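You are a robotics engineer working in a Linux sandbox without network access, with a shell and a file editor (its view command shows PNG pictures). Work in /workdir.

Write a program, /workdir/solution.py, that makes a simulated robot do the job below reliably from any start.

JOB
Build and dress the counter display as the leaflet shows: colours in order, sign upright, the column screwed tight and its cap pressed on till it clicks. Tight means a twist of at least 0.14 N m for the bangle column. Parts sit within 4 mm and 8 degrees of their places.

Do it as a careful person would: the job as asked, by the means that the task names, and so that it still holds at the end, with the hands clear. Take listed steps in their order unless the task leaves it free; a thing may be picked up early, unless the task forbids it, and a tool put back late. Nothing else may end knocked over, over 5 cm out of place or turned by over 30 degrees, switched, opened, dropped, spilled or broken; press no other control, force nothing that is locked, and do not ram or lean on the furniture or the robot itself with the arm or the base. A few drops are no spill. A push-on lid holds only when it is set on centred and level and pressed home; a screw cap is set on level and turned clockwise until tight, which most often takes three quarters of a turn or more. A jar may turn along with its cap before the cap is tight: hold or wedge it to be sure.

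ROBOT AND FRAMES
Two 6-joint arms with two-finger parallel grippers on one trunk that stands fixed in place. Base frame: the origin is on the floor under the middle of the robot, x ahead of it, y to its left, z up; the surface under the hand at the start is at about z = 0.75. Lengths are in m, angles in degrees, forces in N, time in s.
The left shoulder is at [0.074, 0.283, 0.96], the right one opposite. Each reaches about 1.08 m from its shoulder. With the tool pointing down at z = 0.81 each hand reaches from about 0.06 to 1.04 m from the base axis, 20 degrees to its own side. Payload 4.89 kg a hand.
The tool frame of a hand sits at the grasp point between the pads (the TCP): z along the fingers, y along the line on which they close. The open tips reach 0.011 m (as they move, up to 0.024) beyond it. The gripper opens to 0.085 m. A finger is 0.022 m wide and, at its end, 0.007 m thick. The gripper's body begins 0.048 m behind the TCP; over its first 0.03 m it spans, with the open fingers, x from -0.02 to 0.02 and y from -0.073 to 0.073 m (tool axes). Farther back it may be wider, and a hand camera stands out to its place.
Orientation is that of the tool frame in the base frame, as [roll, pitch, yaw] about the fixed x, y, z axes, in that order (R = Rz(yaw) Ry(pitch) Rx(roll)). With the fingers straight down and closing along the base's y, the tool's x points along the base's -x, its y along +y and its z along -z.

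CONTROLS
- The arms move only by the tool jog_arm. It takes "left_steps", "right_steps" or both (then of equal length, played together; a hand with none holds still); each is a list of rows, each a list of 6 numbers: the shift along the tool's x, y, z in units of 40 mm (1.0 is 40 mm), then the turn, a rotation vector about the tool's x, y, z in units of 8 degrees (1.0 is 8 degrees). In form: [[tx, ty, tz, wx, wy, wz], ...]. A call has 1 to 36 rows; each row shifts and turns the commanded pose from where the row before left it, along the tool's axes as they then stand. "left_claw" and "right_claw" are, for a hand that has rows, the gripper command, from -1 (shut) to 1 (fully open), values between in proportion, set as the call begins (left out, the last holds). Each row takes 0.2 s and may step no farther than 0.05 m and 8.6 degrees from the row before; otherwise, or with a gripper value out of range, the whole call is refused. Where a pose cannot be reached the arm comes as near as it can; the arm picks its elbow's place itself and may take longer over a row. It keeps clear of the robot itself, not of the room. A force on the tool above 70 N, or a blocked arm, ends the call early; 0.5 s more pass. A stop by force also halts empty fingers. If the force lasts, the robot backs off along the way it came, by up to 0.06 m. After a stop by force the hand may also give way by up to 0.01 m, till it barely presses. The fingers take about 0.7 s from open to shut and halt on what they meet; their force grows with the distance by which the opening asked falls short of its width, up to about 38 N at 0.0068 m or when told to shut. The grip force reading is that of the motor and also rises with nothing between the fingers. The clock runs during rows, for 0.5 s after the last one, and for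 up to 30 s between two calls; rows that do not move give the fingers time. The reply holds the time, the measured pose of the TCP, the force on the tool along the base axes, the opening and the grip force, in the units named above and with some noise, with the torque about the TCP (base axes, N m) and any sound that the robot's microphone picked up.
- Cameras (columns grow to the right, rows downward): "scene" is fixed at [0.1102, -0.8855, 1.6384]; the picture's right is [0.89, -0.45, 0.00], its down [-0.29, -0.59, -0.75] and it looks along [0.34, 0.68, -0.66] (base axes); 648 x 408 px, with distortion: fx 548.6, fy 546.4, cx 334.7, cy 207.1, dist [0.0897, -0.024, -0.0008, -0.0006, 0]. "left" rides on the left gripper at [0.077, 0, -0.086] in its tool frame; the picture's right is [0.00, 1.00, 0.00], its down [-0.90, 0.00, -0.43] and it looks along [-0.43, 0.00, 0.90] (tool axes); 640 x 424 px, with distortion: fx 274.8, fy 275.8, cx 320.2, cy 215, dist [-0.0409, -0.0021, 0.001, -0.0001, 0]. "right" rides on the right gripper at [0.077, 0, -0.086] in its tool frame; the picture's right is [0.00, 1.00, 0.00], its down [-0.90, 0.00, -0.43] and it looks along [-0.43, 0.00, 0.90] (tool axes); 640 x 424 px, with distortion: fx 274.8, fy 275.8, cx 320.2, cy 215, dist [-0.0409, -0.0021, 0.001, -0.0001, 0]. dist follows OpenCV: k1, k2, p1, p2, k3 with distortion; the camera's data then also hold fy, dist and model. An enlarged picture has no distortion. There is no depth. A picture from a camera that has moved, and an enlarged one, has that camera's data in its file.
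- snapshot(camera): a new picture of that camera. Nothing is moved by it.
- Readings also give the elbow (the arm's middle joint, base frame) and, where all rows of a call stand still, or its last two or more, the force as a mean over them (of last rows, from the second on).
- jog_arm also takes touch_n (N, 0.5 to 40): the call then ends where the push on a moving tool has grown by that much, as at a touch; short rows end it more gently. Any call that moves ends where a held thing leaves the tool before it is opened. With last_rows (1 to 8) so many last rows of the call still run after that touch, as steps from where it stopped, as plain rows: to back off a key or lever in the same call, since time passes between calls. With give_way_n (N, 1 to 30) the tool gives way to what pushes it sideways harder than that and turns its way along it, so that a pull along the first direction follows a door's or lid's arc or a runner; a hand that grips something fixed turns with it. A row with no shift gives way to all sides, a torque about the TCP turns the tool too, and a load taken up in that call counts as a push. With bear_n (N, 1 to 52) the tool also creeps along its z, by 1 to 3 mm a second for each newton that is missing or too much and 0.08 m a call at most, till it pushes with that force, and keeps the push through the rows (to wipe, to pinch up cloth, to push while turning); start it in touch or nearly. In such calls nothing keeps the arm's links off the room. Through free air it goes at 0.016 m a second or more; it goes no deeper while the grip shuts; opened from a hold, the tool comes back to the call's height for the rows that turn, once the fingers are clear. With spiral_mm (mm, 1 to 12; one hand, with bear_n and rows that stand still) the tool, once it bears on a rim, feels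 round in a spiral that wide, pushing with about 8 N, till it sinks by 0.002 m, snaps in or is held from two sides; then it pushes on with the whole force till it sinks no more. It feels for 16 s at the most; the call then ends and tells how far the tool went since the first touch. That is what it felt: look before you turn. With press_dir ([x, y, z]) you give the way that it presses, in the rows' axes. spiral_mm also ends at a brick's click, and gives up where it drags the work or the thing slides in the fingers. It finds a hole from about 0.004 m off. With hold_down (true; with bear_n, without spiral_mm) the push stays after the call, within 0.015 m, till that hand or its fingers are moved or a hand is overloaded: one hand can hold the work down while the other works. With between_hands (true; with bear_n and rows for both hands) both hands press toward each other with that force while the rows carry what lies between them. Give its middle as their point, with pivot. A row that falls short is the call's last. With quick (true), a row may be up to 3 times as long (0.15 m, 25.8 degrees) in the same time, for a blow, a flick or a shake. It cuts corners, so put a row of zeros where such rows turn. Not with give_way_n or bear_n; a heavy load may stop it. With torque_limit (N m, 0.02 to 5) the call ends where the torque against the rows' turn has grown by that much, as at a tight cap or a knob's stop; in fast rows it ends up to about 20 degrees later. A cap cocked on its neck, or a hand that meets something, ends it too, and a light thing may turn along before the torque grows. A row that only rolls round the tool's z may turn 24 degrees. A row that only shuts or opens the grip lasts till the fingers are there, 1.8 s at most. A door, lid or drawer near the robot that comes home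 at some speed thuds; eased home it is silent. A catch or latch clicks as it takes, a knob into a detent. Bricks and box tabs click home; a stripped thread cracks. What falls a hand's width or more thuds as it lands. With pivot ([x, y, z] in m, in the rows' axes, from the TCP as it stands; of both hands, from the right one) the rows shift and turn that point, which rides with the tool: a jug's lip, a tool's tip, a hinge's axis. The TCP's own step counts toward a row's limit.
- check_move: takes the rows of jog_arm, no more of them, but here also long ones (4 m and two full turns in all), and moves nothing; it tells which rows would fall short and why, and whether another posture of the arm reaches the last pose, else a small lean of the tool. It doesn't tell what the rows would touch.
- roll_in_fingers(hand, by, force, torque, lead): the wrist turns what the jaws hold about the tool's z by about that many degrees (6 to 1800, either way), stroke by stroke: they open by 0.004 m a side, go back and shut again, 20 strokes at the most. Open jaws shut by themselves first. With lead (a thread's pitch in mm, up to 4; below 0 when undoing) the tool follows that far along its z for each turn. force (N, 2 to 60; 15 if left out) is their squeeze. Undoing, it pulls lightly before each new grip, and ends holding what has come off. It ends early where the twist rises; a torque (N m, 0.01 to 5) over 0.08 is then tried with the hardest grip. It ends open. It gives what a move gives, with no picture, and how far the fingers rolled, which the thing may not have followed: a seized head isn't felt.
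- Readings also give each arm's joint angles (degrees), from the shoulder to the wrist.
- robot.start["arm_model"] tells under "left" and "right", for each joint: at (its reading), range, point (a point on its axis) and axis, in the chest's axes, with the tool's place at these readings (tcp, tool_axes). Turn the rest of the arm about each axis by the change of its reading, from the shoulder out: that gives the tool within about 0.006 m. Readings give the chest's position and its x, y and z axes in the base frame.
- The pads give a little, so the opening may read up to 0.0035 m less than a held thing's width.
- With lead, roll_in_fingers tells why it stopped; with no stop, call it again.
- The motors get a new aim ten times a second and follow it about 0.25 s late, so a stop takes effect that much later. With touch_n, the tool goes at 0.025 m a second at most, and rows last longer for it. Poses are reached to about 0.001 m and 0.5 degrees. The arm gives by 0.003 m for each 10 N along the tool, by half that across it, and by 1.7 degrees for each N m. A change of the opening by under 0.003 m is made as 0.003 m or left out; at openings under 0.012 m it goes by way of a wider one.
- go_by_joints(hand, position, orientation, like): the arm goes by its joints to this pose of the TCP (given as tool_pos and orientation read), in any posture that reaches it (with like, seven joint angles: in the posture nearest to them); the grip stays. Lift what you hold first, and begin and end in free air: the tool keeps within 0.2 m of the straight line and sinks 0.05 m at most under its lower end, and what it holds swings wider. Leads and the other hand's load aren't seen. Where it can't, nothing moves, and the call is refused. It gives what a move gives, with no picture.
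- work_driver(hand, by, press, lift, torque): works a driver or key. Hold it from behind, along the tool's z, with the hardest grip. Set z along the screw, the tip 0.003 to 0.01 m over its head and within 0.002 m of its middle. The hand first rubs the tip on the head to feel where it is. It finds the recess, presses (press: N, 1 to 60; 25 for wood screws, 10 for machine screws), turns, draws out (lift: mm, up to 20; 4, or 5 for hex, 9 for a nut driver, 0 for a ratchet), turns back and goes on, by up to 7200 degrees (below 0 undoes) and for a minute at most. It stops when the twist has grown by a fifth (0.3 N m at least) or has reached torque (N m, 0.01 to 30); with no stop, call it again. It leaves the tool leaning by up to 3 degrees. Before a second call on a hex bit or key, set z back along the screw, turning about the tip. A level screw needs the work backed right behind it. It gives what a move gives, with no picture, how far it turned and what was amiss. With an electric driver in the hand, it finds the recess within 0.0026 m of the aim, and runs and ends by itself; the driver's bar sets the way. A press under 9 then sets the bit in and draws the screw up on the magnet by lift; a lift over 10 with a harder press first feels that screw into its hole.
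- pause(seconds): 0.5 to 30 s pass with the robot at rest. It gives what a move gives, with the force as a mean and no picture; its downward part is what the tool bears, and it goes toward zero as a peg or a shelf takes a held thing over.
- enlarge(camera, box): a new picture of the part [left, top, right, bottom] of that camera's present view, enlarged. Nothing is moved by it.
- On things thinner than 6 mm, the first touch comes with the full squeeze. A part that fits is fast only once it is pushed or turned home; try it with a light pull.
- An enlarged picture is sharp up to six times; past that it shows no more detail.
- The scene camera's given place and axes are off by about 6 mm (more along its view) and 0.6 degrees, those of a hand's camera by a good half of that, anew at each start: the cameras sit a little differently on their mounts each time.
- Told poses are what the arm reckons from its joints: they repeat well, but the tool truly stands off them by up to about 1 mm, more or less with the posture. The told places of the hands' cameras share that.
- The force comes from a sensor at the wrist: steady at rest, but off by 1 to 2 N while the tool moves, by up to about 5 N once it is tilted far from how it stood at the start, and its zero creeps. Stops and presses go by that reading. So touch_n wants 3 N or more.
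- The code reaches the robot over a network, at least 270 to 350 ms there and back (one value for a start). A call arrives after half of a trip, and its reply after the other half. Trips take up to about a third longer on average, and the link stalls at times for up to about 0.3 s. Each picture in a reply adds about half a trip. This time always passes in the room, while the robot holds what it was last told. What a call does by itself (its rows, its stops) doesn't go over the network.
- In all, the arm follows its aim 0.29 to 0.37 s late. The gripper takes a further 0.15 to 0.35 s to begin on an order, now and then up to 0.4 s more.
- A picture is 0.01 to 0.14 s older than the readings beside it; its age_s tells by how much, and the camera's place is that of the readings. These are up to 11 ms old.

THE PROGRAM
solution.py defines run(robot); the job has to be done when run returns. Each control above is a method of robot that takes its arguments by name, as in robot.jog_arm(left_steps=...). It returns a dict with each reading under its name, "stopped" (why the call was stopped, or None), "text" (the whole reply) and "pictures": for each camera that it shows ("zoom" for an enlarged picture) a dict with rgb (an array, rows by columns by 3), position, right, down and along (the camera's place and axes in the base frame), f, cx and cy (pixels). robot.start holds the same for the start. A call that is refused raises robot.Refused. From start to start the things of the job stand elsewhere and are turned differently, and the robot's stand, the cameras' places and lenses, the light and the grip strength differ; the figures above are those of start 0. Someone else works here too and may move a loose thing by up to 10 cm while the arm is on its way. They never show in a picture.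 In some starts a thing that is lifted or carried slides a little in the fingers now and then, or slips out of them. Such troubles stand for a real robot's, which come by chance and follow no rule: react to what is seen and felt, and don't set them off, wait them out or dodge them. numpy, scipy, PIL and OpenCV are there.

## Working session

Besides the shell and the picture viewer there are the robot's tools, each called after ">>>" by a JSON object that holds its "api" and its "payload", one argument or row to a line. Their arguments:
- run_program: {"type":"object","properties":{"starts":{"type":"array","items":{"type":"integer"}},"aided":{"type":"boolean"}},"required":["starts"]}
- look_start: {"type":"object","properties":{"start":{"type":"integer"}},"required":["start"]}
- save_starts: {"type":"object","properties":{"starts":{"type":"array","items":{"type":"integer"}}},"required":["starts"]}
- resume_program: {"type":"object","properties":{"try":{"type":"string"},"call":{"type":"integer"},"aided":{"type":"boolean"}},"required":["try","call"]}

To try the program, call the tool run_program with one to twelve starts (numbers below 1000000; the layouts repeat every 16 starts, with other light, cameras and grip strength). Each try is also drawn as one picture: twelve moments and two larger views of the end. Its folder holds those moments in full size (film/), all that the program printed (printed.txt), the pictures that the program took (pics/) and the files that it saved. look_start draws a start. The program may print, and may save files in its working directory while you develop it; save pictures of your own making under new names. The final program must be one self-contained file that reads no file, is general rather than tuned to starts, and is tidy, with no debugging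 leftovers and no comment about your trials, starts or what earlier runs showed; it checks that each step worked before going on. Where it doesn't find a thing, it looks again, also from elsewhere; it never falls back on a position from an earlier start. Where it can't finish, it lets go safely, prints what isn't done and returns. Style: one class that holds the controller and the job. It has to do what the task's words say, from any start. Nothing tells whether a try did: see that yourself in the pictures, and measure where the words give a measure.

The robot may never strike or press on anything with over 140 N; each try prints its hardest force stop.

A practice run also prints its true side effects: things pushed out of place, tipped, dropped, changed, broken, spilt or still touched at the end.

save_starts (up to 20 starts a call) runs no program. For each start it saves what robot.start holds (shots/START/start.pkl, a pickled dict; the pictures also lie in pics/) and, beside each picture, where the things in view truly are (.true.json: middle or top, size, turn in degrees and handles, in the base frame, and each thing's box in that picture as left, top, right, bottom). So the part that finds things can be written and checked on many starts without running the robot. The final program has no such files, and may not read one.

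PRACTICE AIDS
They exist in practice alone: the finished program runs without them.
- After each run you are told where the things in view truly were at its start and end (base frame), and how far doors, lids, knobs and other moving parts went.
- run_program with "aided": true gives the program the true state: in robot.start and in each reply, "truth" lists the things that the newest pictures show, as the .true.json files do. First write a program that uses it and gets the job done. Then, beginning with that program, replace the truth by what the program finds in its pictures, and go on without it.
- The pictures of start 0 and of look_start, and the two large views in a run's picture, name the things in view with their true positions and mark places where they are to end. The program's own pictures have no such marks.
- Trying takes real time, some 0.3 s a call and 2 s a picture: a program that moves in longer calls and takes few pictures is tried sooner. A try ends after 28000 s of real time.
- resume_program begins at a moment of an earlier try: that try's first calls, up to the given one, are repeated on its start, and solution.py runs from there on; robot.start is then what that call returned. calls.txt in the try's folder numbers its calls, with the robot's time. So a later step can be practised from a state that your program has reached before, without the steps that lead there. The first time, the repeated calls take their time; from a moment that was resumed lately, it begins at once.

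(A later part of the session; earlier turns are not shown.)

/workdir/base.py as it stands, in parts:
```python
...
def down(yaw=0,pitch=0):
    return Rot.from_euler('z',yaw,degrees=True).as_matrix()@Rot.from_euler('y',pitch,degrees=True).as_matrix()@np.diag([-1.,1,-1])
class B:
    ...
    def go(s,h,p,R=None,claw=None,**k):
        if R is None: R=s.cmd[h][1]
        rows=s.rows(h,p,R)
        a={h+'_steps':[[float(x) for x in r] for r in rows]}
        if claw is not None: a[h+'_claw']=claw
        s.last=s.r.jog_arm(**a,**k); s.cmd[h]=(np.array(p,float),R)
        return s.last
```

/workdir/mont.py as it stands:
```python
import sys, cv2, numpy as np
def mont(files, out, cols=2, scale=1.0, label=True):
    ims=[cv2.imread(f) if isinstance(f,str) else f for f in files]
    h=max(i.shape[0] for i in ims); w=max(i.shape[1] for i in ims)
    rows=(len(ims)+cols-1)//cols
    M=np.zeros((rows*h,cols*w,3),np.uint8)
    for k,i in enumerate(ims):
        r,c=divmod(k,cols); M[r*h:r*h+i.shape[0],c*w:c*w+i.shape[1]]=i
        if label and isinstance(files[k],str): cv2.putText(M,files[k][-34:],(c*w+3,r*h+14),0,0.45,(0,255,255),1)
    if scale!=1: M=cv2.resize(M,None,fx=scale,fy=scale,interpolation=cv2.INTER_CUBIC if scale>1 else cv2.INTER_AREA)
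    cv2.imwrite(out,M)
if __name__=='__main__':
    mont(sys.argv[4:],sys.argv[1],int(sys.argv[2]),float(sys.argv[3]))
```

View /workdir/v/a.png

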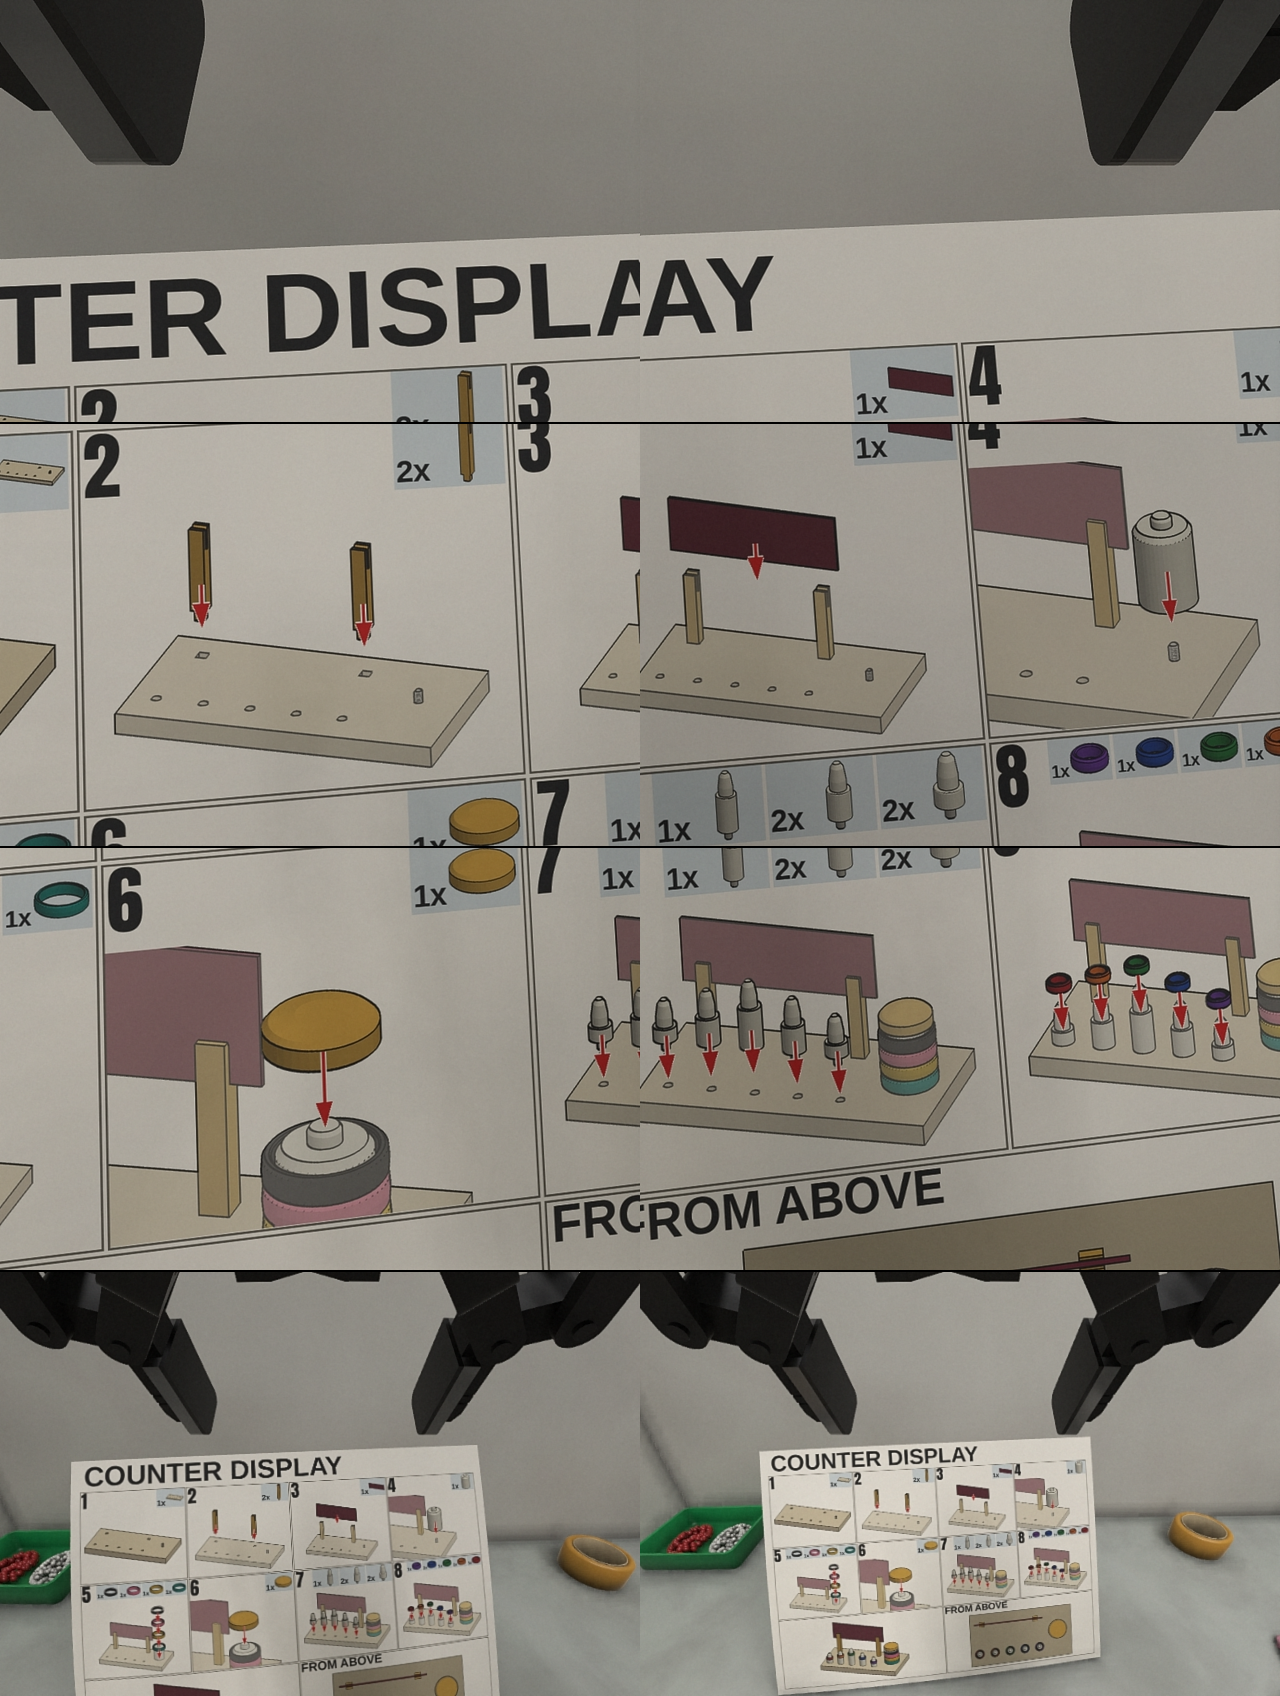

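```bash
cd /workdir; cat runs/004_start0/calls.txt
cat base.py > solution.py; cat >> solution.py <<'E'
def view(b,h,target,dist,yaw,elev):
    """camera looks at target from dist; elev = tilt of view from vertical (toward +x at yaw 0)"""
    R=down(yaw,25.5-elev)
    along=R@np.array([-0.43,0,0.903])
    cam=np.array(target)-dist*along
    return cam-R@np.array([0.077,0,-0.086]),R
def run(robot):
    import time
    b=B(robot); log=[]
    def shot(h,tag,boxes=()):
        r=robot.pause(seconds=0.5)
        t=time.time(); r=robot.snapshot(camera=h); log.append((tag,h,r)); 
        for bx in boxes:
            log.append((tag+'z',h,robot.enlarge(camera=h,box=bx)))
    Z=[[240,160,400,266]]
    b.go('left',[0.5,0.42,1.08])
    B0=[0.675,0.05,0.78]
    for i,(d,yaw,el) in enumerate([(0.27,0,0),(0.3,0,30),(0.27,80,10),(0.27,-80,10),(0.3,140,30),(0.2,0,15)]):
        p,R=view(b,'right',B0,d,yaw,el); b.go('right',p,R); shot('right',f'cal{i}')
    for tag,t,d,yaw,el in [('stud',[0.68,-0.06,0.78],0.18,0,45),('col',[0.755,-0.16,0.78],0.18,0,20),('col',[0.755,-0.16,0.78],0.2,70,40),('cap',[0.71,-0.29,0.77],0.18,0,45),('cap',[0.71,-0.29,0.77],0.18,0,10),('ban',[0.62,-0.26,0.77],0.18,0,10),('ban',[0.62,-0.26,0.77],0.18,0,50)]:
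        p,R=view(b,'right',t,d,yaw,el); b.go('right',p,R); shot('right',tag,Z)
    b.go('right',[0.5,-0.3,1.08],down())
    for i,(d,yaw,el) in enumerate([(0.27,0,0),(0.3,0,30),(0.27,80,10),(0.27,-80,10),(0.3,-140,30),(0.2,0,15)]):
        p,R=view(b,'left',B0,d,yaw,el); b.go('left',p,R); shot('left',f'cal{i}')
    for tag,t,d,yaw,el in [('post',[0.784,0.223,0.766],0.2,0,10),('hold',[0.66,0.34,0.84],0.2,0,10),('hold',[0.66,0.34,0.83],0.22,-90,50),('hold',[0.66,0.31,0.81],0.22,0,50),('tall',[0.527,0.34,0.80],0.2,0,55),('ring',[0.517,0.189,0.767],0.2,0,10),('ring',[0.517,0.189,0.767],0.2,0,45),('sign',[0.495,0.12,0.78],0.22,-60,40)]:
        p,R=view(b,'left',t,d,yaw,el); b.go('left',p,R); shot('left',tag,Z)
    # the right hand seen by the left
    b.go('left',[0.5,0.35,1.1],down())
    b.go('right',[0.5,-0.1,1.0],down(90))
    p,R=view(b,'left',[0.5,-0.1,1.05],0.35,-90,80); b.go('left',p,R); shot('left','grip',[[160,106,480,318]])
    b.go('right',[0.5,-0.1,1.0],down(0)); shot('left','grip',[[160,106,480,318]])
    b.go('right',[0.5,-0.1,1.0],down(-90),claw=-0.4); shot('left','grip',[[160,106,480,318]]); shot('right','self')
    pickle.dump(log,open('log.pkl','wb'))
E
```

```text
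1 2.9 s jog_arm
2 3.2 s snapshot
3 5.5 s jog_arm
4 5.9 s snapshot
5 6.3 s enlarge
6 6.8 s enlarge
7 7.2 s enlarge
8 7.6 s enlarge
9 8.1 s enlarge
10 8.5 s enlarge
```

>>> {"api": "run_program", "payload": {
  "starts": [0]
}}

```text
start 0: the program ran to its end; ended at 140 s after 114 calls; force stops 0; side effects: none; picture: runs/005_start0/film.png
truly, at the start (base frame, m): short ring post middle [0.754, 0.304, 0.788], turned 121.0 degrees; resin ring middle [0.695, 0.439, 0.755], turned 180.0 degrees; medium ring post middle [0.784, 0.223, 0.766], turned 24.0 degrees; resin ring middle [0.517, 0.189, 0.767], turned -147.0 degrees; tall ring post middle [0.527, 0.34, 0.802], turned -154.0 degrees; resin ring middle [0.634, 0.43, 0.761], turned 22.0 degrees; medium ring post middle [0.758, 0.106, 0.795], turned -136.0 degrees; resin ring middle [0.414, 0.202, 0.755], turned -85.0 degrees; short ring post middle [0.66, 0.251, 0.79], turned -90.0 degrees; resin ring middle [0.778, 0.412, 0.755], turned -86.0 degrees; sign holder middle [0.66, 0.37, 0.812], turned -90.0 degrees; sign holder middle [0.66, 0.31, 0.812], turned -90.0 degrees; display sign middle [0.495, 0.05, 0.794], turned -90.0 degrees; small resin bangle middle [0.62, -0.26, 0.769], turned -90.0 degrees; small resin bangle middle [0.461, -0.165, 0.769], turned -129.0 degrees; small resin bangle middle [0.54, -0.302, 0.769], turned 76.0 degrees
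truly, at the end (base frame, m): short ring post middle [0.754, 0.304, 0.788], turned 121.0 degrees; resin ring middle [0.695, 0.439, 0.755], turned 180.0 degrees; medium ring post middle [0.784, 0.223, 0.766], turned 24.0 degrees; resin ring middle [0.517, 0.189, 0.767], turned -147.0 degrees; tall ring post middle [0.527, 0.34, 0.802], turned -154.0 degrees; medium ring post middle [0.758, 0.106, 0.795], turned -136.0 degrees; resin ring middle [0.414, 0.202, 0.755], turned -85.0 degrees; short ring post middle [0.66, 0.251, 0.79], turned -90.0 degrees; resin ring middle [0.778, 0.412, 0.755], turned -86.0 degrees; sign holder middle [0.66, 0.37, 0.812], turned -90.0 degrees; sign holder middle [0.66, 0.31, 0.812], turned -90.0 degrees; display sign middle [0.495, 0.05, 0.794], turned -90.0 degrees; small resin bangle middle [0.62, -0.26, 0.769], turned -90.0 degrees; small resin bangle middle [0.461, -0.165, 0.769], turned -129.0 degrees; small resin bangle middle [0.54, -0.302, 0.769], turned 76.0 degrees; small resin bangle middle [0.62, -0.165, 0.769], turned -90.0 degrees
```

```bash
cd /workdir; ls runs; ls runs/005*
```

```text
002_start0
003_start4
004_start0
005_start0
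calls.txt
film
film.png
log.pkl
pics
printed.txt
solution.py
```

```bash
cd /workdir; python3 - <<'E'
import pickle,cv2
from mont import mont
L=pickle.load(open('runs/005_start0/log.pkl','rb'))
def im(e):
    p=list(e[2]['pictures'].values())[0]; i=p['rgb'][::-1,::-1,::-1].copy(); cv2.putText(i,e[0]+' '+e[1],(3,14),0,0.5,(0,255,255),1); return i
z=[e for e in L if e[0].endswith('z')]
mont([im(e) for e in z[:9]],'v/a.png',3); mont([im(e) for e in z[9:]],'v/b.png',3)
mont([im(e) for e in L if e[0].startswith('cal')],'v/c.png',4,0.7)
E
```

```text
(no output)
```

View /workdir/v/a.png

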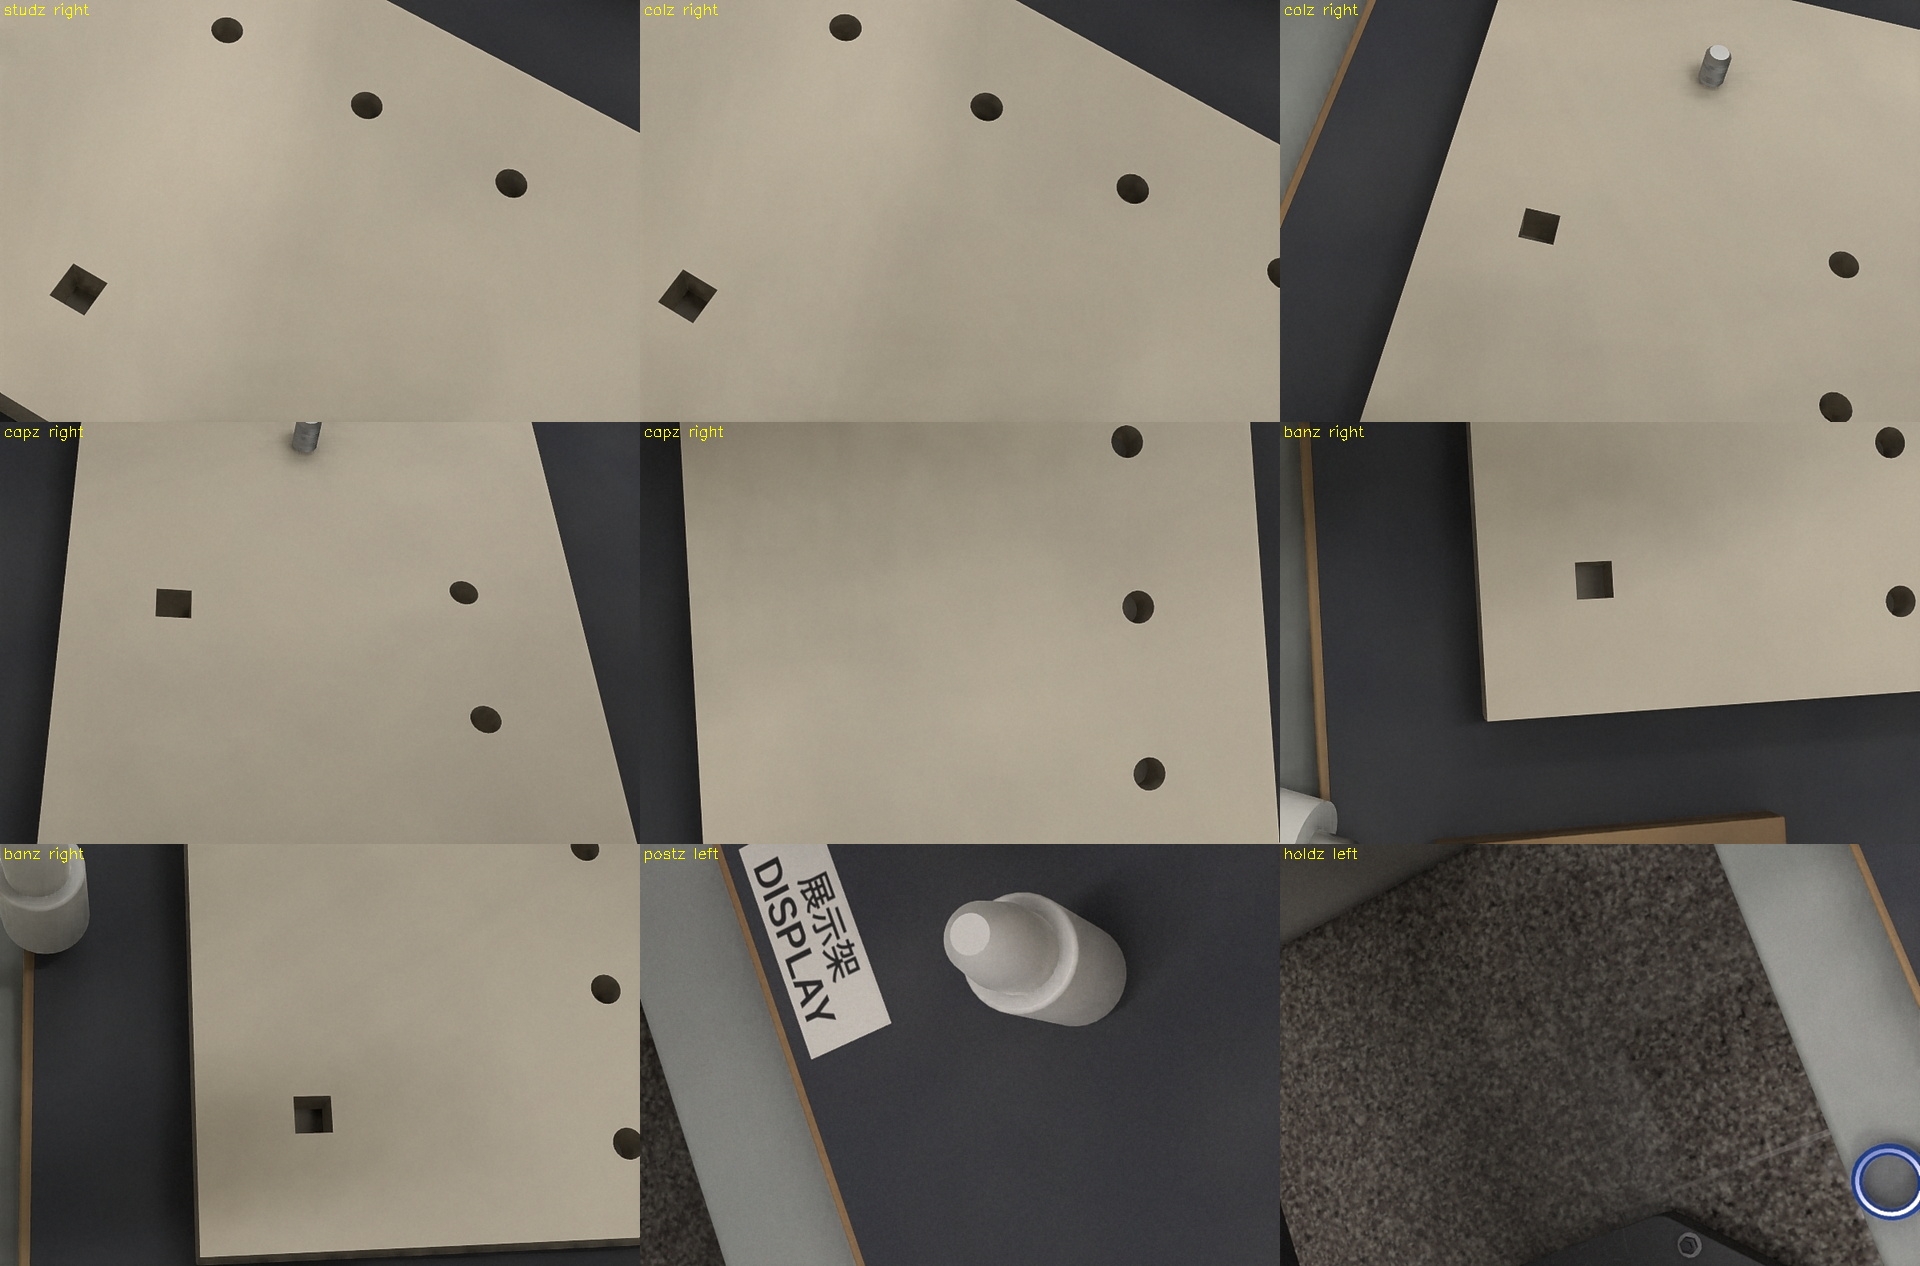

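View /workdir/v/b.png

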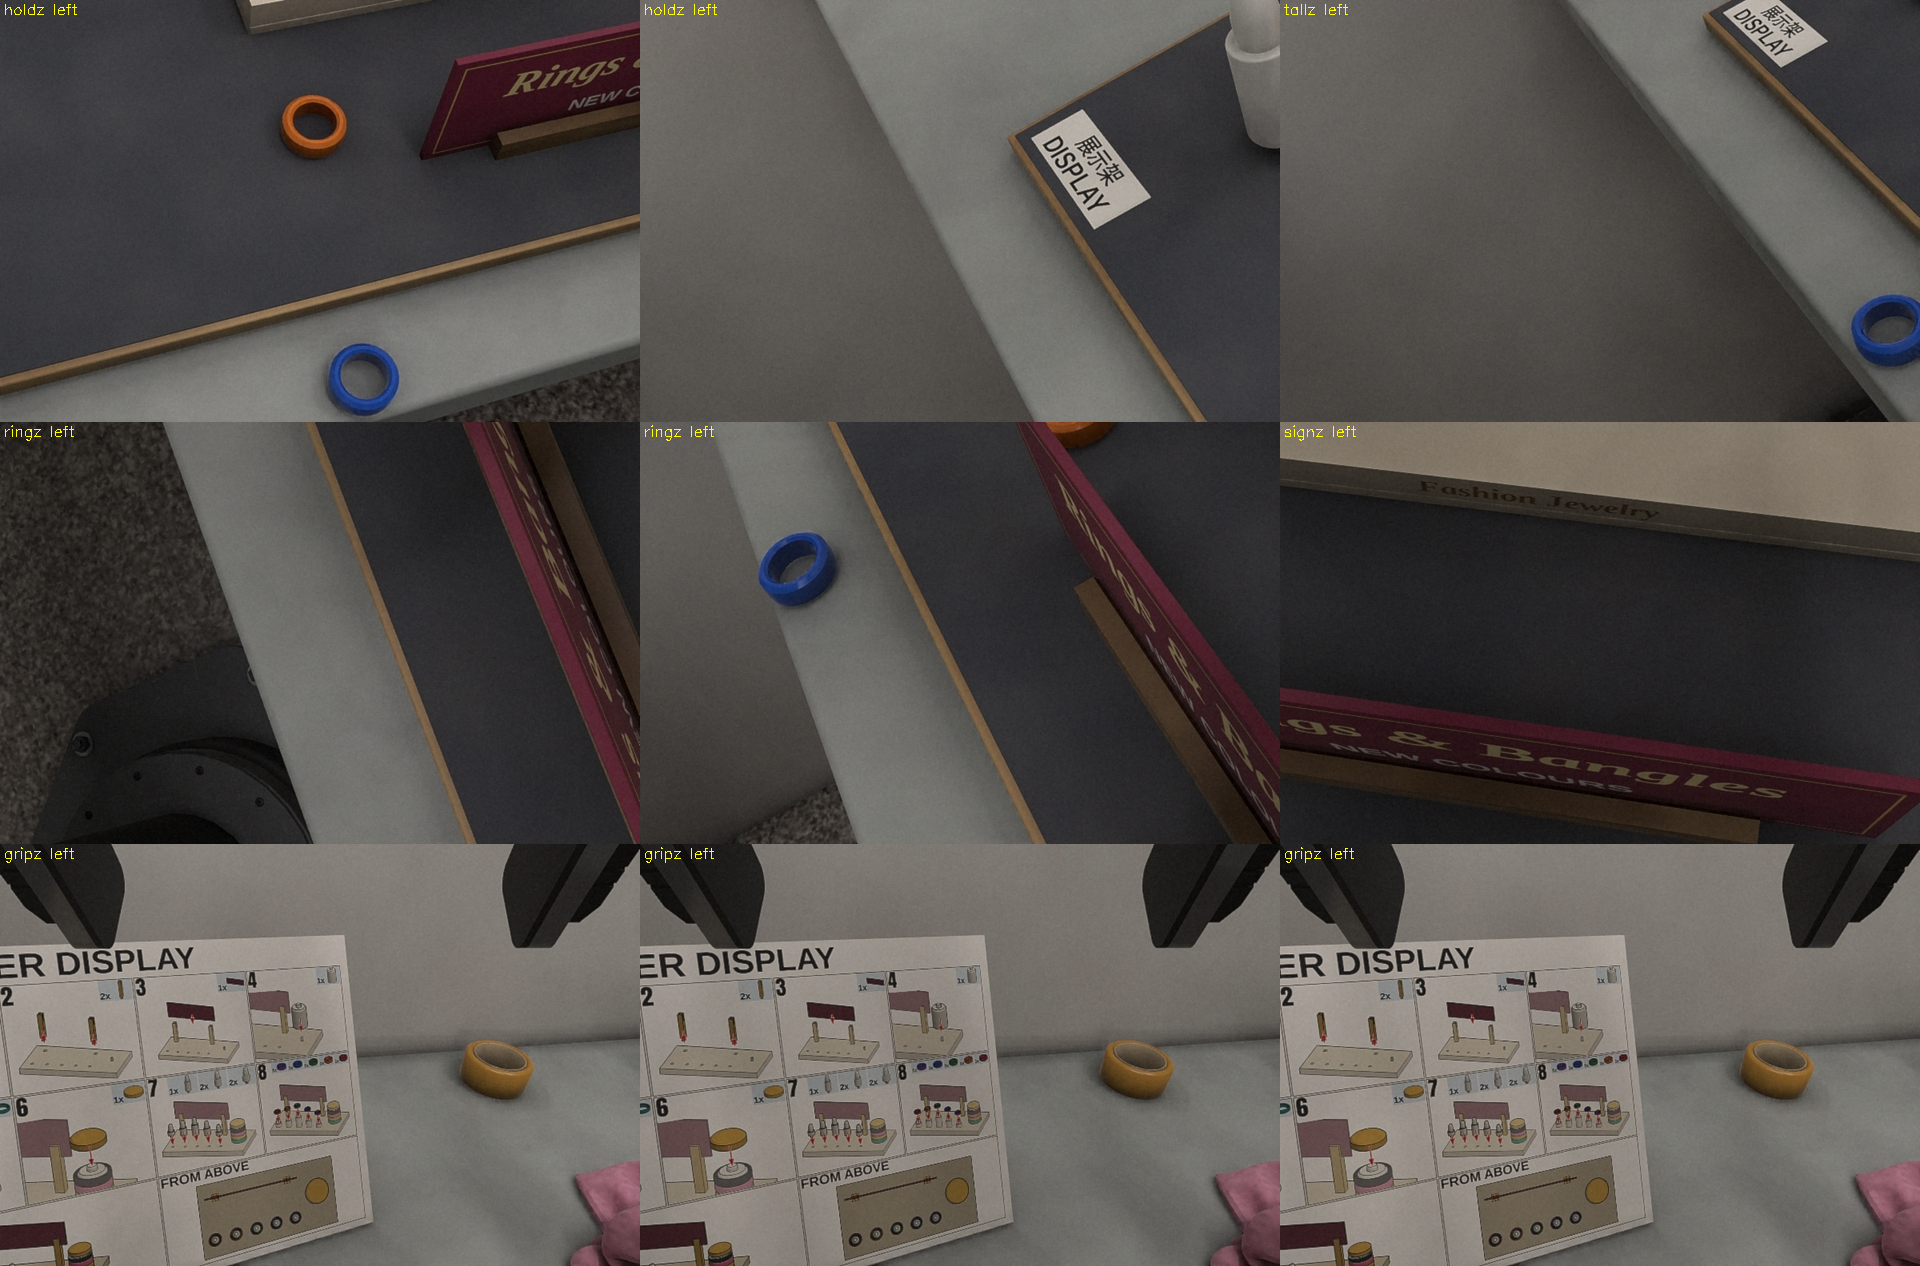

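View /workdir/v/c.png

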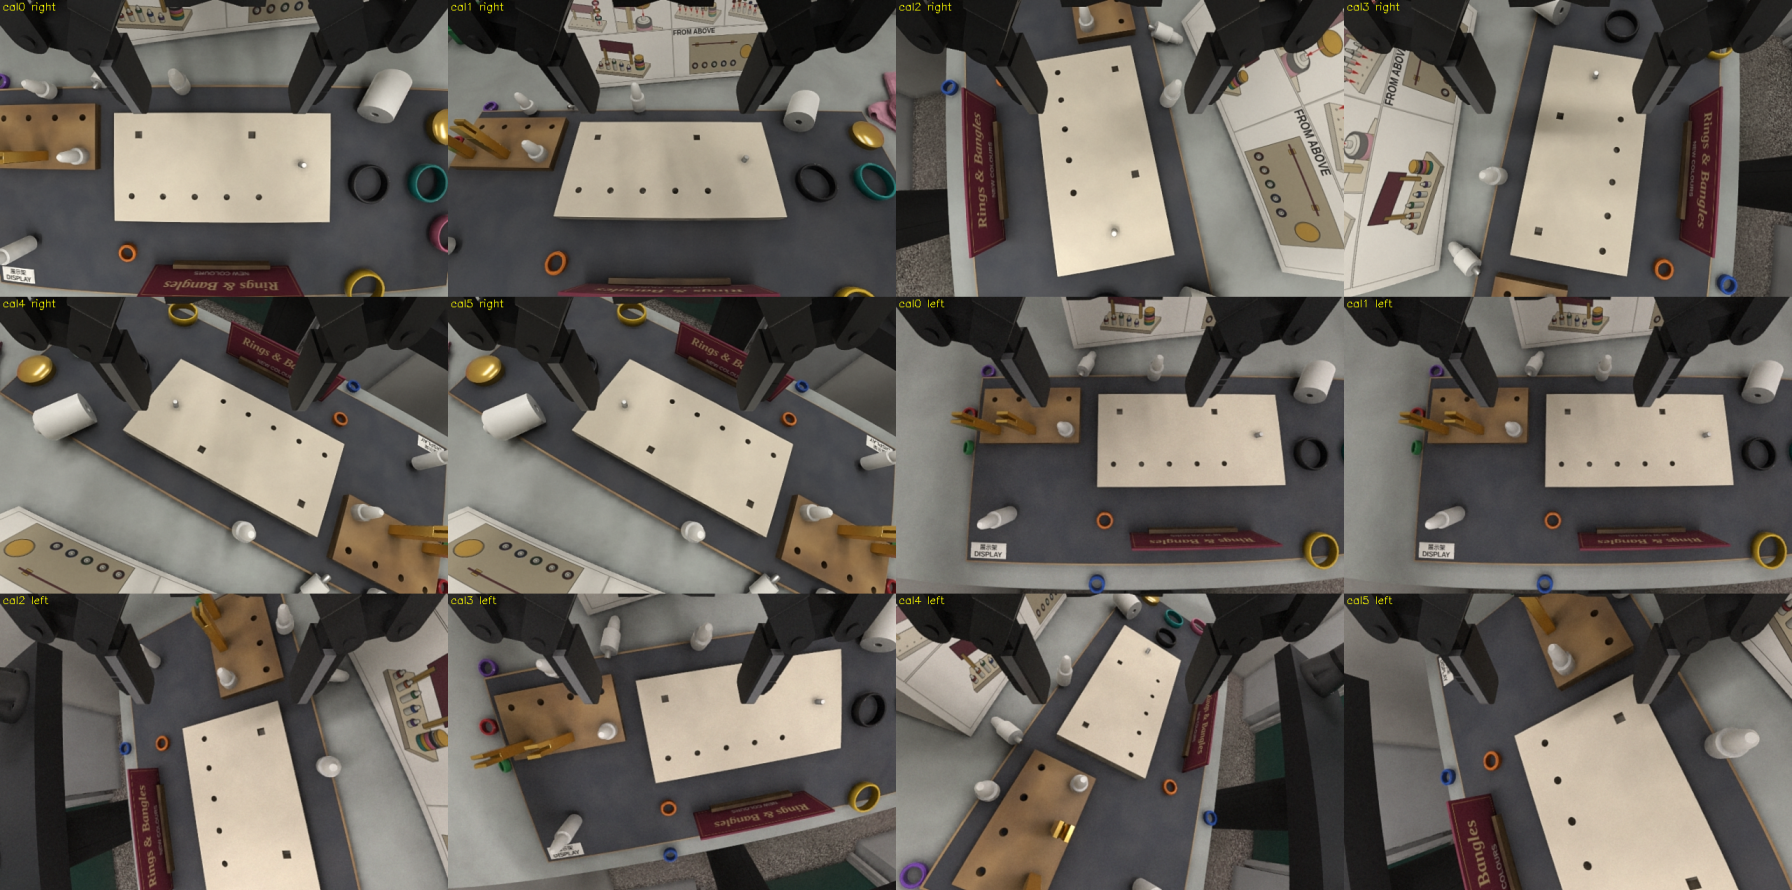

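```bash
cd /workdir; python3 - <<'E'
import pickle,cv2
L=pickle.load(open('runs/005_start0/log.pkl','rb'))
for t,h,r in L:
    if not t.endswith('z'):
        p=r['pictures'][h]; print(t,h,p['position'].round(3),p['along'].round(2),p['right'].round(2), r['text'][:80])
E
head -30 runs/005_start0/calls.txt | tr '\n' ';'
```

```text
cal0 right [0.673 0.049 1.049] [ 0.01  0.   -1.  ] [-0.  1.  0.] taken
cal1 right [0.524 0.05  1.04 ] [ 0.5   0.   -0.86] [-0.  1.  0.] taken
cal2 right [0.666 0.004 1.046] [ 0.03  0.17 -0.98] [-0.98  0.18  0.  ] taken
cal3 right [0.666 0.096 1.046] [ 0.03 -0.17 -0.99] [ 0.99  0.17 -0.  ] taken
cal4 right [0.768 0.047 1.044] [-0.36 -0.06 -0.93] [ 0.46 -0.88 -0.12] taken
cal5 right [0.768 0.046 1.044] [-0.36 -0.06 -0.93] [ 0.46 -0.88 -0.12] taken
stud right [0.772 0.079 1.031] [-0.47 -0.12 -0.88] [ 0.48 -0.87 -0.14] taken
col right [0.758 0.08  1.032] [-0.44 -0.11 -0.89] [ 0.49 -0.86 -0.14] taken
col right [0.681 0.176 1.035] [-0.01 -0.58 -0.82] [ 0.98  0.17 -0.14] taken
cap right [0.703 0.201 1.026] [-0.17 -0.6  -0.78] [ 0.98 -0.06 -0.16] taken
cap right [0.704 0.098 1.062] [-0.17 -0.03 -0.98] [ 0.98 -0.06 -0.17] taken
ban right [0.74  0.185 1.069] [-0.17 -0.03 -0.99] [ 0.98 -0.06 -0.17] taken
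ban right [0.739 0.232 1.056] [-0.17 -0.29 -0.94] [ 0.99 -0.06 -0.16] taken
cal0 left [0.596 0.166 1.088] [ 0.14 -0.   -0.99] [ 0.  1. -0.] taken
cal1 left [0.596 0.166 1.088] [ 0.14 -0.   -0.99] [ 0.  1. -0.] taken
cal2 left [0.729 0.12  1.041] [-0.34  0.17 -0.93] [-0.91  0.17  0.37] taken
cal3 left [0.69  0.174 1.056] [-0.21 -0.03 -0.98] [ 0.16  0.98 -0.06] taken
cal4 left [0.683 0.307 1.052] [-0.17 -0.47 -0.87] [ 0.87  0.34 -0.35] taken
cal5 left [0.689 0.118 0.978] [-0.28  0.24 -0.93] [-0.87  0.34  0.35] taken
post left [0.574 0.296 1.013] [-0.31  0.16 -0.94] [-0.87  0.34  0.35] taken
hold left [0.461 0.219 1.139] [-0.31  0.16 -0.94] [-0.87  0.34  0.35] taken
hold left [0.301 0.308 1.133] [ 0.43 -0.26 -0.87] [ 0.32  0.94 -0.13] taken
hold left [0.413 0.082 1.066] [ 0.    0.72 -0.69] [-0.87  0.34  0.35] taken
tall left [ 0.332 -0.028  1.06 ] [ 0.04  0.77 -0.64] [-0.87  0.34  0.35] taken
ring left [0.52  0.033 1.037] [-0.31  0.16 -0.94] [-0.87  0.34  0.35] taken
ring left [ 0.465 -0.068  1.   ] [-0.04  0.66 -0.75] [-0.87  0.35  0.35] taken
sign left [ 0.449 -0.005  1.049] [ 0.3   0.12 -0.95] [-0.16  0.98  0.07] taken
grip left [0.531 0.067 1.19 ] [ 0.8  -0.34 -0.5 ] [ 0.32  0.94 -0.13] taken
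grip left [0.531 0.067 1.19 ] [ 0.8  -0.34 -0.5 ] [ 0.32  0.94 -0.13] taken
grip left [0.531 0.067 1.19 ] [ 0.8  -0.34 -0.5 ] [ 0.32  0.94 -0.13] taken
self right [0.803 0.1   1.294] [-0.47  0.32 -0.82] [ 0.43 -0.73 -0.53] taken
1 1.4 s jog_arm;2 3.8 s jog_arm;3 5.0 s pause;4 5.3 s snapshot;5 7.3 s jog_arm;6 8.6 s pause;7 8.9 s snapshot;8 12.3 s jog_arm;9 13.6 s pause;10 13.9 s snapshot;11 18.9 s jog_arm;12 20.2 s pause;13 20.5 s snapshot;14 23.5 s jog_arm;15 24.9 s pause;16 25.2 s snapshot;17 26.4 s jog_arm;18 27.6 s pause;19 27.9 s snapshot;20 29.4 s jog_arm;21 30.7 s pause;22 31.0 s snapshot;23 31.4 s enlarge;24 32.6 s jog_arm;25 33.9 s pause;26 34.2 s snapshot;27 34.7 s enlarge;28 37.7 s jog_arm;29 39.0 s pause;30 39.3 s snapshot;
```

```bash
cd /workdir; cat > base.py <<'E'
import numpy as np, cv2, pickle
from scipy.spatial.transform import Rotation as Rot
Z=np.array([0,0,1.])
def rot(v): return cv2.Rodrigues(np.asarray(v,float))[0]
def rotvec(R): return Rot.from_matrix(R).as_rotvec()
def rz(d): return rot([0,0,np.radians(d)])
def unit(v): v=np.asarray(v,float); return v/np.linalg.norm(v)
def Rof(o): return Rot.from_euler('xyz',o,degrees=True).as_matrix()
def down(yaw=0,pitch=0): return rz(yaw)@rot([0,np.radians(pitch),0])@np.diag([-1.,1,-1])
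class B:
    def __init__(s,robot):
        s.r=robot; s.last={}; s.note(robot.start); s.model=robot.start['arm_model']; s.chest=np.array(robot.start['chest position'])
        s.log=[]
    def note(s,r):
        s.last.update({k:v for k,v in r.items() if k not in('pictures',)}); return r
    def pose(s,h): return np.array(s.last[h+'_tool_pos']),Rof(s.last[h+'_orientation'])
    def q(s,h): return np.array(s.last[h+'_joint angles'],float)
    def fk(s,h,q):
        m=s.model[h]; R=np.eye(3); t=s.chest.copy(); ax=[]; pt=[]
        for a,p,d in zip(np.array(m['axis']),np.array(m['point']),np.radians(q-m['at'])):
            ax.append(R@a); pt.append(R@p+t); T=rot(a*d); t=t+R@(p-T@p); R=R@T
        p=R@m['tcp']+t; ax=np.array(ax)
        return p,R@np.array(m['tool_axes']).T,np.hstack([np.cross(ax,p-np.array(pt)),ax]).T
    def ik(s,h,p,R,q):
        q=q.copy()
        for _ in range(40):
            p0,R0,J=s.fk(h,q); e=np.r_[p-p0,rotvec(R@R0.T)]
            if np.linalg.norm(e)<3e-4: return q
            d=np.degrees(J.T@np.linalg.solve(J@J.T+1e-4*np.eye(6),e)); q+=d*min(1,20/np.abs(d).max())
        return None
    def path(s,h,p0,R0,q,p,R,step=0.045,ang=8):
        a=np.cross(R0[:,2],R[:,2]); sw=np.arctan2(np.linalg.norm(a),R0[:,2]@R[:,2])*a/(np.linalg.norm(a)+1e-12)
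        T=(rot(sw)@R0).T@R; tw=np.degrees(np.arctan2(T[1,0],T[0,0]))
        lim=np.array(s.model[h]['range'])
        for twist in (tw,tw-360*np.sign(tw)):
            n=max(1,int(np.ceil(max(np.linalg.norm(p-p0)/step,np.hypot(np.degrees(np.linalg.norm(sw)),twist)/ang))))
            out=[]; qq=q
            for i in range(1,n+1):
                pi=p0+(p-p0)*i/n; Ri=rot(sw*i/n)@R0@rz(twist*i/n); qq=s.ik(h,pi,Ri,qq)
                if qq is None or (qq<lim[:,0]-1e-6).any() or (qq>lim[:,1]+1e-6).any(): break
                out.append((pi,Ri))
            else: return out,qq
        return None,None
    def go(s,h,p,R=None,claw=None,step=0.045,**k):
        p0,R0=s.pose(h); p=np.array(p,float)
        if R is None: R=R0
        P,_=s.path(h,p0,R0,s.q(h),p,R,step)
        if P is None: print('UNREACHABLE',h,p); return None
        rows=[]
        for pi,Ri in P:
            rows.append([float(x) for x in np.r_[R0.T@(pi-p0)/0.04,np.degrees(rotvec(R0.T@Ri))/8]]); p0,R0=pi,Ri
        while rows:
            a={h+'_steps':rows[:36]}; rows=rows[36:]
            if claw is not None: a[h+'_claw']=claw
            r=s.note(s.r.jog_arm(**a,**k))
            if r['stopped']: print('stopped',r['stopped']); break
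        p1,R1=s.pose(h); s.err=((p1-p)*1000).round(1),np.degrees(rotvec(R1@R.T)).round(1)
        return r
    def shot(s,h,tag,boxes=()):
        r=s.note(s.r.pause(seconds=0.5))
        s.log.append((tag,h,s.r.snapshot(camera=h),dict(s.last)))
        for bx in boxes: s.log.append((tag+'z',h,s.r.enlarge(camera=h,box=bx),dict(s.last)))
def view(target,dist,yaw,elev):
    R=down(yaw,25.5-elev)
    along=R@np.array([-0.43,0,0.903])
    cam=np.array(target)-dist*along
    return cam-R@np.array([0.077,0,-0.086]),R
E
cat base.py > solution.py; cat >> solution.py <<'E'
def run(robot):
    b=B(robot)
    Z=[[240,160,400,266]]
    def at(h,tag,t,d,yaw,el,z=Z):
        p,R=view(t,d,yaw,el)
        if b.go(h,p,R): 
            e=b.err; b.shot(h,tag,z); p1,R1=b.pose(h); print(tag,*e,((p1-p)*1000).round(1),np.degrees(rotvec(R1@R.T)).round(1))
    b.go('left',[0.35,0.42,1.1])
    B0=[0.675,0.05,0.78]
    for i,(d,yaw,el) in enumerate([(0.27,0,0),(0.3,0,30),(0.27,80,10),(0.27,-80,10),(0.3,140,30),(0.2,0,15)]):
        at('right',f'cal{i}',B0,d,yaw,el,[])
    for tag,t,d,yaw,el in [('stud',[0.68,-0.07,0.78],0.2,0,45),('col',[0.755,-0.18,0.78],0.22,0,20),('col',[0.755,-0.18,0.78],0.22,70,40),('cap',[0.71,-0.29,0.77],0.2,0,55),('cap',[0.71,-0.29,0.77],0.2,0,10),('ban',[0.62,-0.26,0.77],0.2,0,10),('ban',[0.62,-0.26,0.77],0.2,0,50)]:
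        at('right',tag,t,d,yaw,el)
    b.go('right',[0.35,-0.42,1.1],down())
    for i,(d,yaw,el) in enumerate([(0.27,0,0),(0.3,0,30),(0.27,80,10),(0.27,-80,10),(0.3,-140,30),(0.2,0,15)]):
        at('left',f'cal{i}',B0,d,yaw,el,[])
    for tag,t,d,yaw,el in [('post',[0.784,0.223,0.766],0.22,0,10),('hold',[0.66,0.34,0.84],0.2,0,10),('hold',[0.66,0.34,0.83],0.22,-70,50),('hold',[0.66,0.31,0.81],0.24,0,50),('tall',[0.527,0.34,0.80],0.22,0,55),('ring',[0.517,0.189,0.767],0.22,0,10),('ring',[0.517,0.189,0.767],0.22,0,45),('sign',[0.495,0.12,0.78],0.24,-60,40)]:
        at('left',tag,t,d,yaw,el)
    b.go('left',[0.5,0.35,1.1],down())
    b.go('right',[0.5,-0.1,1.0],down(90))
    at('left','grip',[0.5,-0.1,1.05],0.35,-90,80,[[160,106,480,318]])
    b.go('right',[0.5,-0.1,1.0],down(0)); b.shot('left','grip',[[160,106,480,318]])
    b.go('right',[0.5,-0.1,1.0],down(-90),claw=-0.4); b.shot('left','grip',[[160,106,480,318]]); b.shot('right','self')
    pickle.dump(b.log,open('log.pkl','wb'))
E
```

```text
(no output)
```

>>> {"api": "run_program", "payload": {
  "starts": [0],
  "aided": true
}}

```text
start 0: the program ran to its end; ended at 157 s after 111 calls; force stops 0; side effects: none; picture: runs/006_start0/film.png
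truly, at the start (base frame, m): short ring post middle [0.754, 0.304, 0.788], turned 121.0 degrees; resin ring middle [0.695, 0.439, 0.755], turned 180.0 degrees; medium ring post middle [0.784, 0.223, 0.766], turned 24.0 degrees; resin ring middle [0.517, 0.189, 0.767], turned -147.0 degrees; tall ring post middle [0.527, 0.34, 0.802], turned -154.0 degrees; resin ring middle [0.634, 0.43, 0.761], turned 22.0 degrees; medium ring post middle [0.758, 0.106, 0.795], turned -136.0 degrees; resin ring middle [0.414, 0.202, 0.755], turned -85.0 degrees; short ring post middle [0.66, 0.251, 0.79], turned -90.0 degrees; resin ring middle [0.778, 0.412, 0.755], turned -86.0 degrees; sign holder middle [0.66, 0.37, 0.812], turned -90.0 degrees; sign holder middle [0.66, 0.31, 0.812], turned -90.0 degrees; display sign middle [0.495, 0.05, 0.794], turned -90.0 degrees; small resin bangle middle [0.62, -0.26, 0.769], turned -90.0 degrees; small resin bangle middle [0.461, -0.165, 0.769], turned -129.0 degrees; small resin bangle middle [0.54, -0.302, 0.769], turned 76.0 degrees
truly, at the end (base frame, m): medium ring post middle [0.784, 0.223, 0.766], turned 24.0 degrees; tall ring post middle [0.527, 0.34, 0.802], turned -154.0 degrees; resin ring middle [0.634, 0.43, 0.761], turned 22.0 degrees; medium ring post middle [0.758, 0.106, 0.795], turned -136.0 degrees; resin ring middle [0.414, 0.202, 0.755], turned -85.0 degrees; sign holder middle [0.66, 0.37, 0.812], turned -90.0 degrees; display sign middle [0.495, 0.05, 0.794], turned -90.0 degrees; small resin bangle middle [0.62, -0.26, 0.769], turned -90.0 degrees; small resin bangle middle [0.461, -0.165, 0.769], turned -129.0 degrees; small resin bangle middle [0.54, -0.302, 0.769], turned 76.0 degrees; small resin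 bangle middle [0.62, -0.165, 0.769], turned -90.0 degrees; bangle column middle [0.748, -0.178, 0.784], turned -118.0 degrees; column cap middle [0.704, -0.29, 0.77], turned -177.0 degrees; display base middle [0.645, 0.05, 0.778], turned -90.0 degrees; display work board middle [0.605, 0.05, 0.763], turned -90.0 degrees
UNREACHABLE right [0.70764787 0.05       0.93926997]
cal1 [-0.8  0.3  0.3] [ 0.   0.1 -0.1] [-0.6 -0.2  0.3] [ 0.2  0.1 -0.1]
cal2 [ 0.   0.1 -0.4] [-0.1  0.1  0.2] [-0.1  0.1 -0.3] [-0.1  0.   0. ]
cal3 [0.7 0.1 0.2] [-0.  -0.3  0.2] [0.6 0.  0.3] [-0.  -0.3  0.3]
cal4 [-0.4 -0.1 -0.7] [-0.4  0.  -0.1] [-0.4 -0.2 -0.6] [-0.4  0.  -0.2]
cal5 [0.1 0.7 0.3] [ 0.4 -0.  -0.3] [0.2 0.6 0.6] [ 0.5 -0.  -0.1]
stud [-0.2  0.6  0.3] [-0.2  0.2  0.1] [-0.3  0.9  0.4] [-0.2  0.2  0.1]
col [ 0.1 -0.2  0.9] [ 0.3 -0.  -0.1] [ 0.5 -0.2  0.1] [ 0.   0.  -0.1]
col [-0.4 -0.1  0.2] [0.1 0.1 0. ] [-0.3 -0.1  0.1] [0.1 0.1 0. ]
cap [ 0.  -0.5 -0.4] [ 0.1 -0.1  0. ] [ 0.  -0.1 -0.4] [ 0.  -0.1  0.1]
cap [-0.3 -1.2  0.2] [-0.1 -0.3  0.1] [-0.3 -1.1  0.2] [-0.1 -0.3  0.1]
ban [0.6 0.2 0.6] [0.2 0.2 0. ] [0.6 0.3 0.6] [0.2 0.3 0. ]
ban [-0.1  0.5  0.1] [-0.1 -0.1 -0.1] [ 0.2  0.4 -0.2] [-0.1  0.1 -0.1]
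cal0 [-0.5  0.2 -1. ] [ 0.1 -0.1 -0.2] [-0.5  0.3 -0.5] [-0.  -0.2 -0.1]
cal1 [-0.4  0.4  0.2] [-0.  -0.1 -0.1] [-0.5  0.4  0.1] [-0.  -0.  -0.1]
cal2 [ 0.  -0.1  0.2] [0.  0.2 0.2] [ 0.5  0.2 -0.3] [0.1 0.3 0.3]
cal3 [-0.5 -0.6  0.4] [-0.2 -0.  -0.1] [-0.4 -0.5  0.4] [-0.2 -0.   0.1]
cal4 [0.3 0.1 0. ] [ 0.1 -0.1 -0.6] [ 0.4  0.2 -0.2] [ 0.2 -0.1 -0.4]
cal5 [ 0.4 -0.3  0.5] [ 0.1 -0.1  0.1] [ 0.3 -0.4  0.6] [ 0.1 -0.1 -0.1]
post [-0.3  0.5 -1.8] [-0.3  0.1  0.2] [-0.6  0.7 -1.5] [-0.2 -0.   0.3]
hold [0.1 0.6 0.2] [-0.2  0.1 -0.1] [0.3 0.5 0. ] [-0.1  0.2 -0.3]
hold [-0.6 -0.4  0.7] [ 0.3 -0.2  0.2] [-0.5 -0.5  0.6] [ 0.3 -0.1  0.3]
hold [-0.2  0.   0.3] [-0.4 -0.2 -0.1] [-0.2  0.1  0.4] [-0.4 -0.1 -0.3]
tall [ 0.3 -0.6  0.2] [ 0.3 -0.   0. ] [-0.2 -1.4  0.3] [ 0.3  0.2 -0. ]
ring [0.6 0.5 0.6] [0.2 0.2 0.2] [1.  0.7 0.5] [0.  0.  0.2]
ring [0.1 0.7 0.2] [-0.2 -0.   0.2] [-0.4  0.8 -0.3] [-0.2  0.1  0.2]
sign [-0.3 -0.5  0. ] [-0.1  0.  -0.1] [-0.3 -0.4 -0.1] [-0.1  0.  -0. ]
grip [-0.2 -0.4 -0.9] [-0.  -0.1 -0.4] [-0.2 -0.3 -0.9] [-0.  -0.  -0.3]
```

```bash
cd /workdir; cat > show.py <<'E'
import pickle,cv2,sys
from mont import mont
def im(e):
    p=list(e[2]['pictures'].values())[0]; i=p['rgb'][::-1,::-1,::-1].copy(); cv2.putText(i,e[0]+' '+e[1],(3,14),0,0.5,(0,255,255),1); return i
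E
python3 - <<'E'
from show import *
L=pickle.load(open('runs/006_start0/log.pkl','rb'))
z=[e for e in L if e[0].endswith('z')]
mont([im(e) for e in z[:9]],'v/a.png',3); mont([im(e) for e in z[9:]],'v/b.png',3)
E
```

```text
(no output)
```

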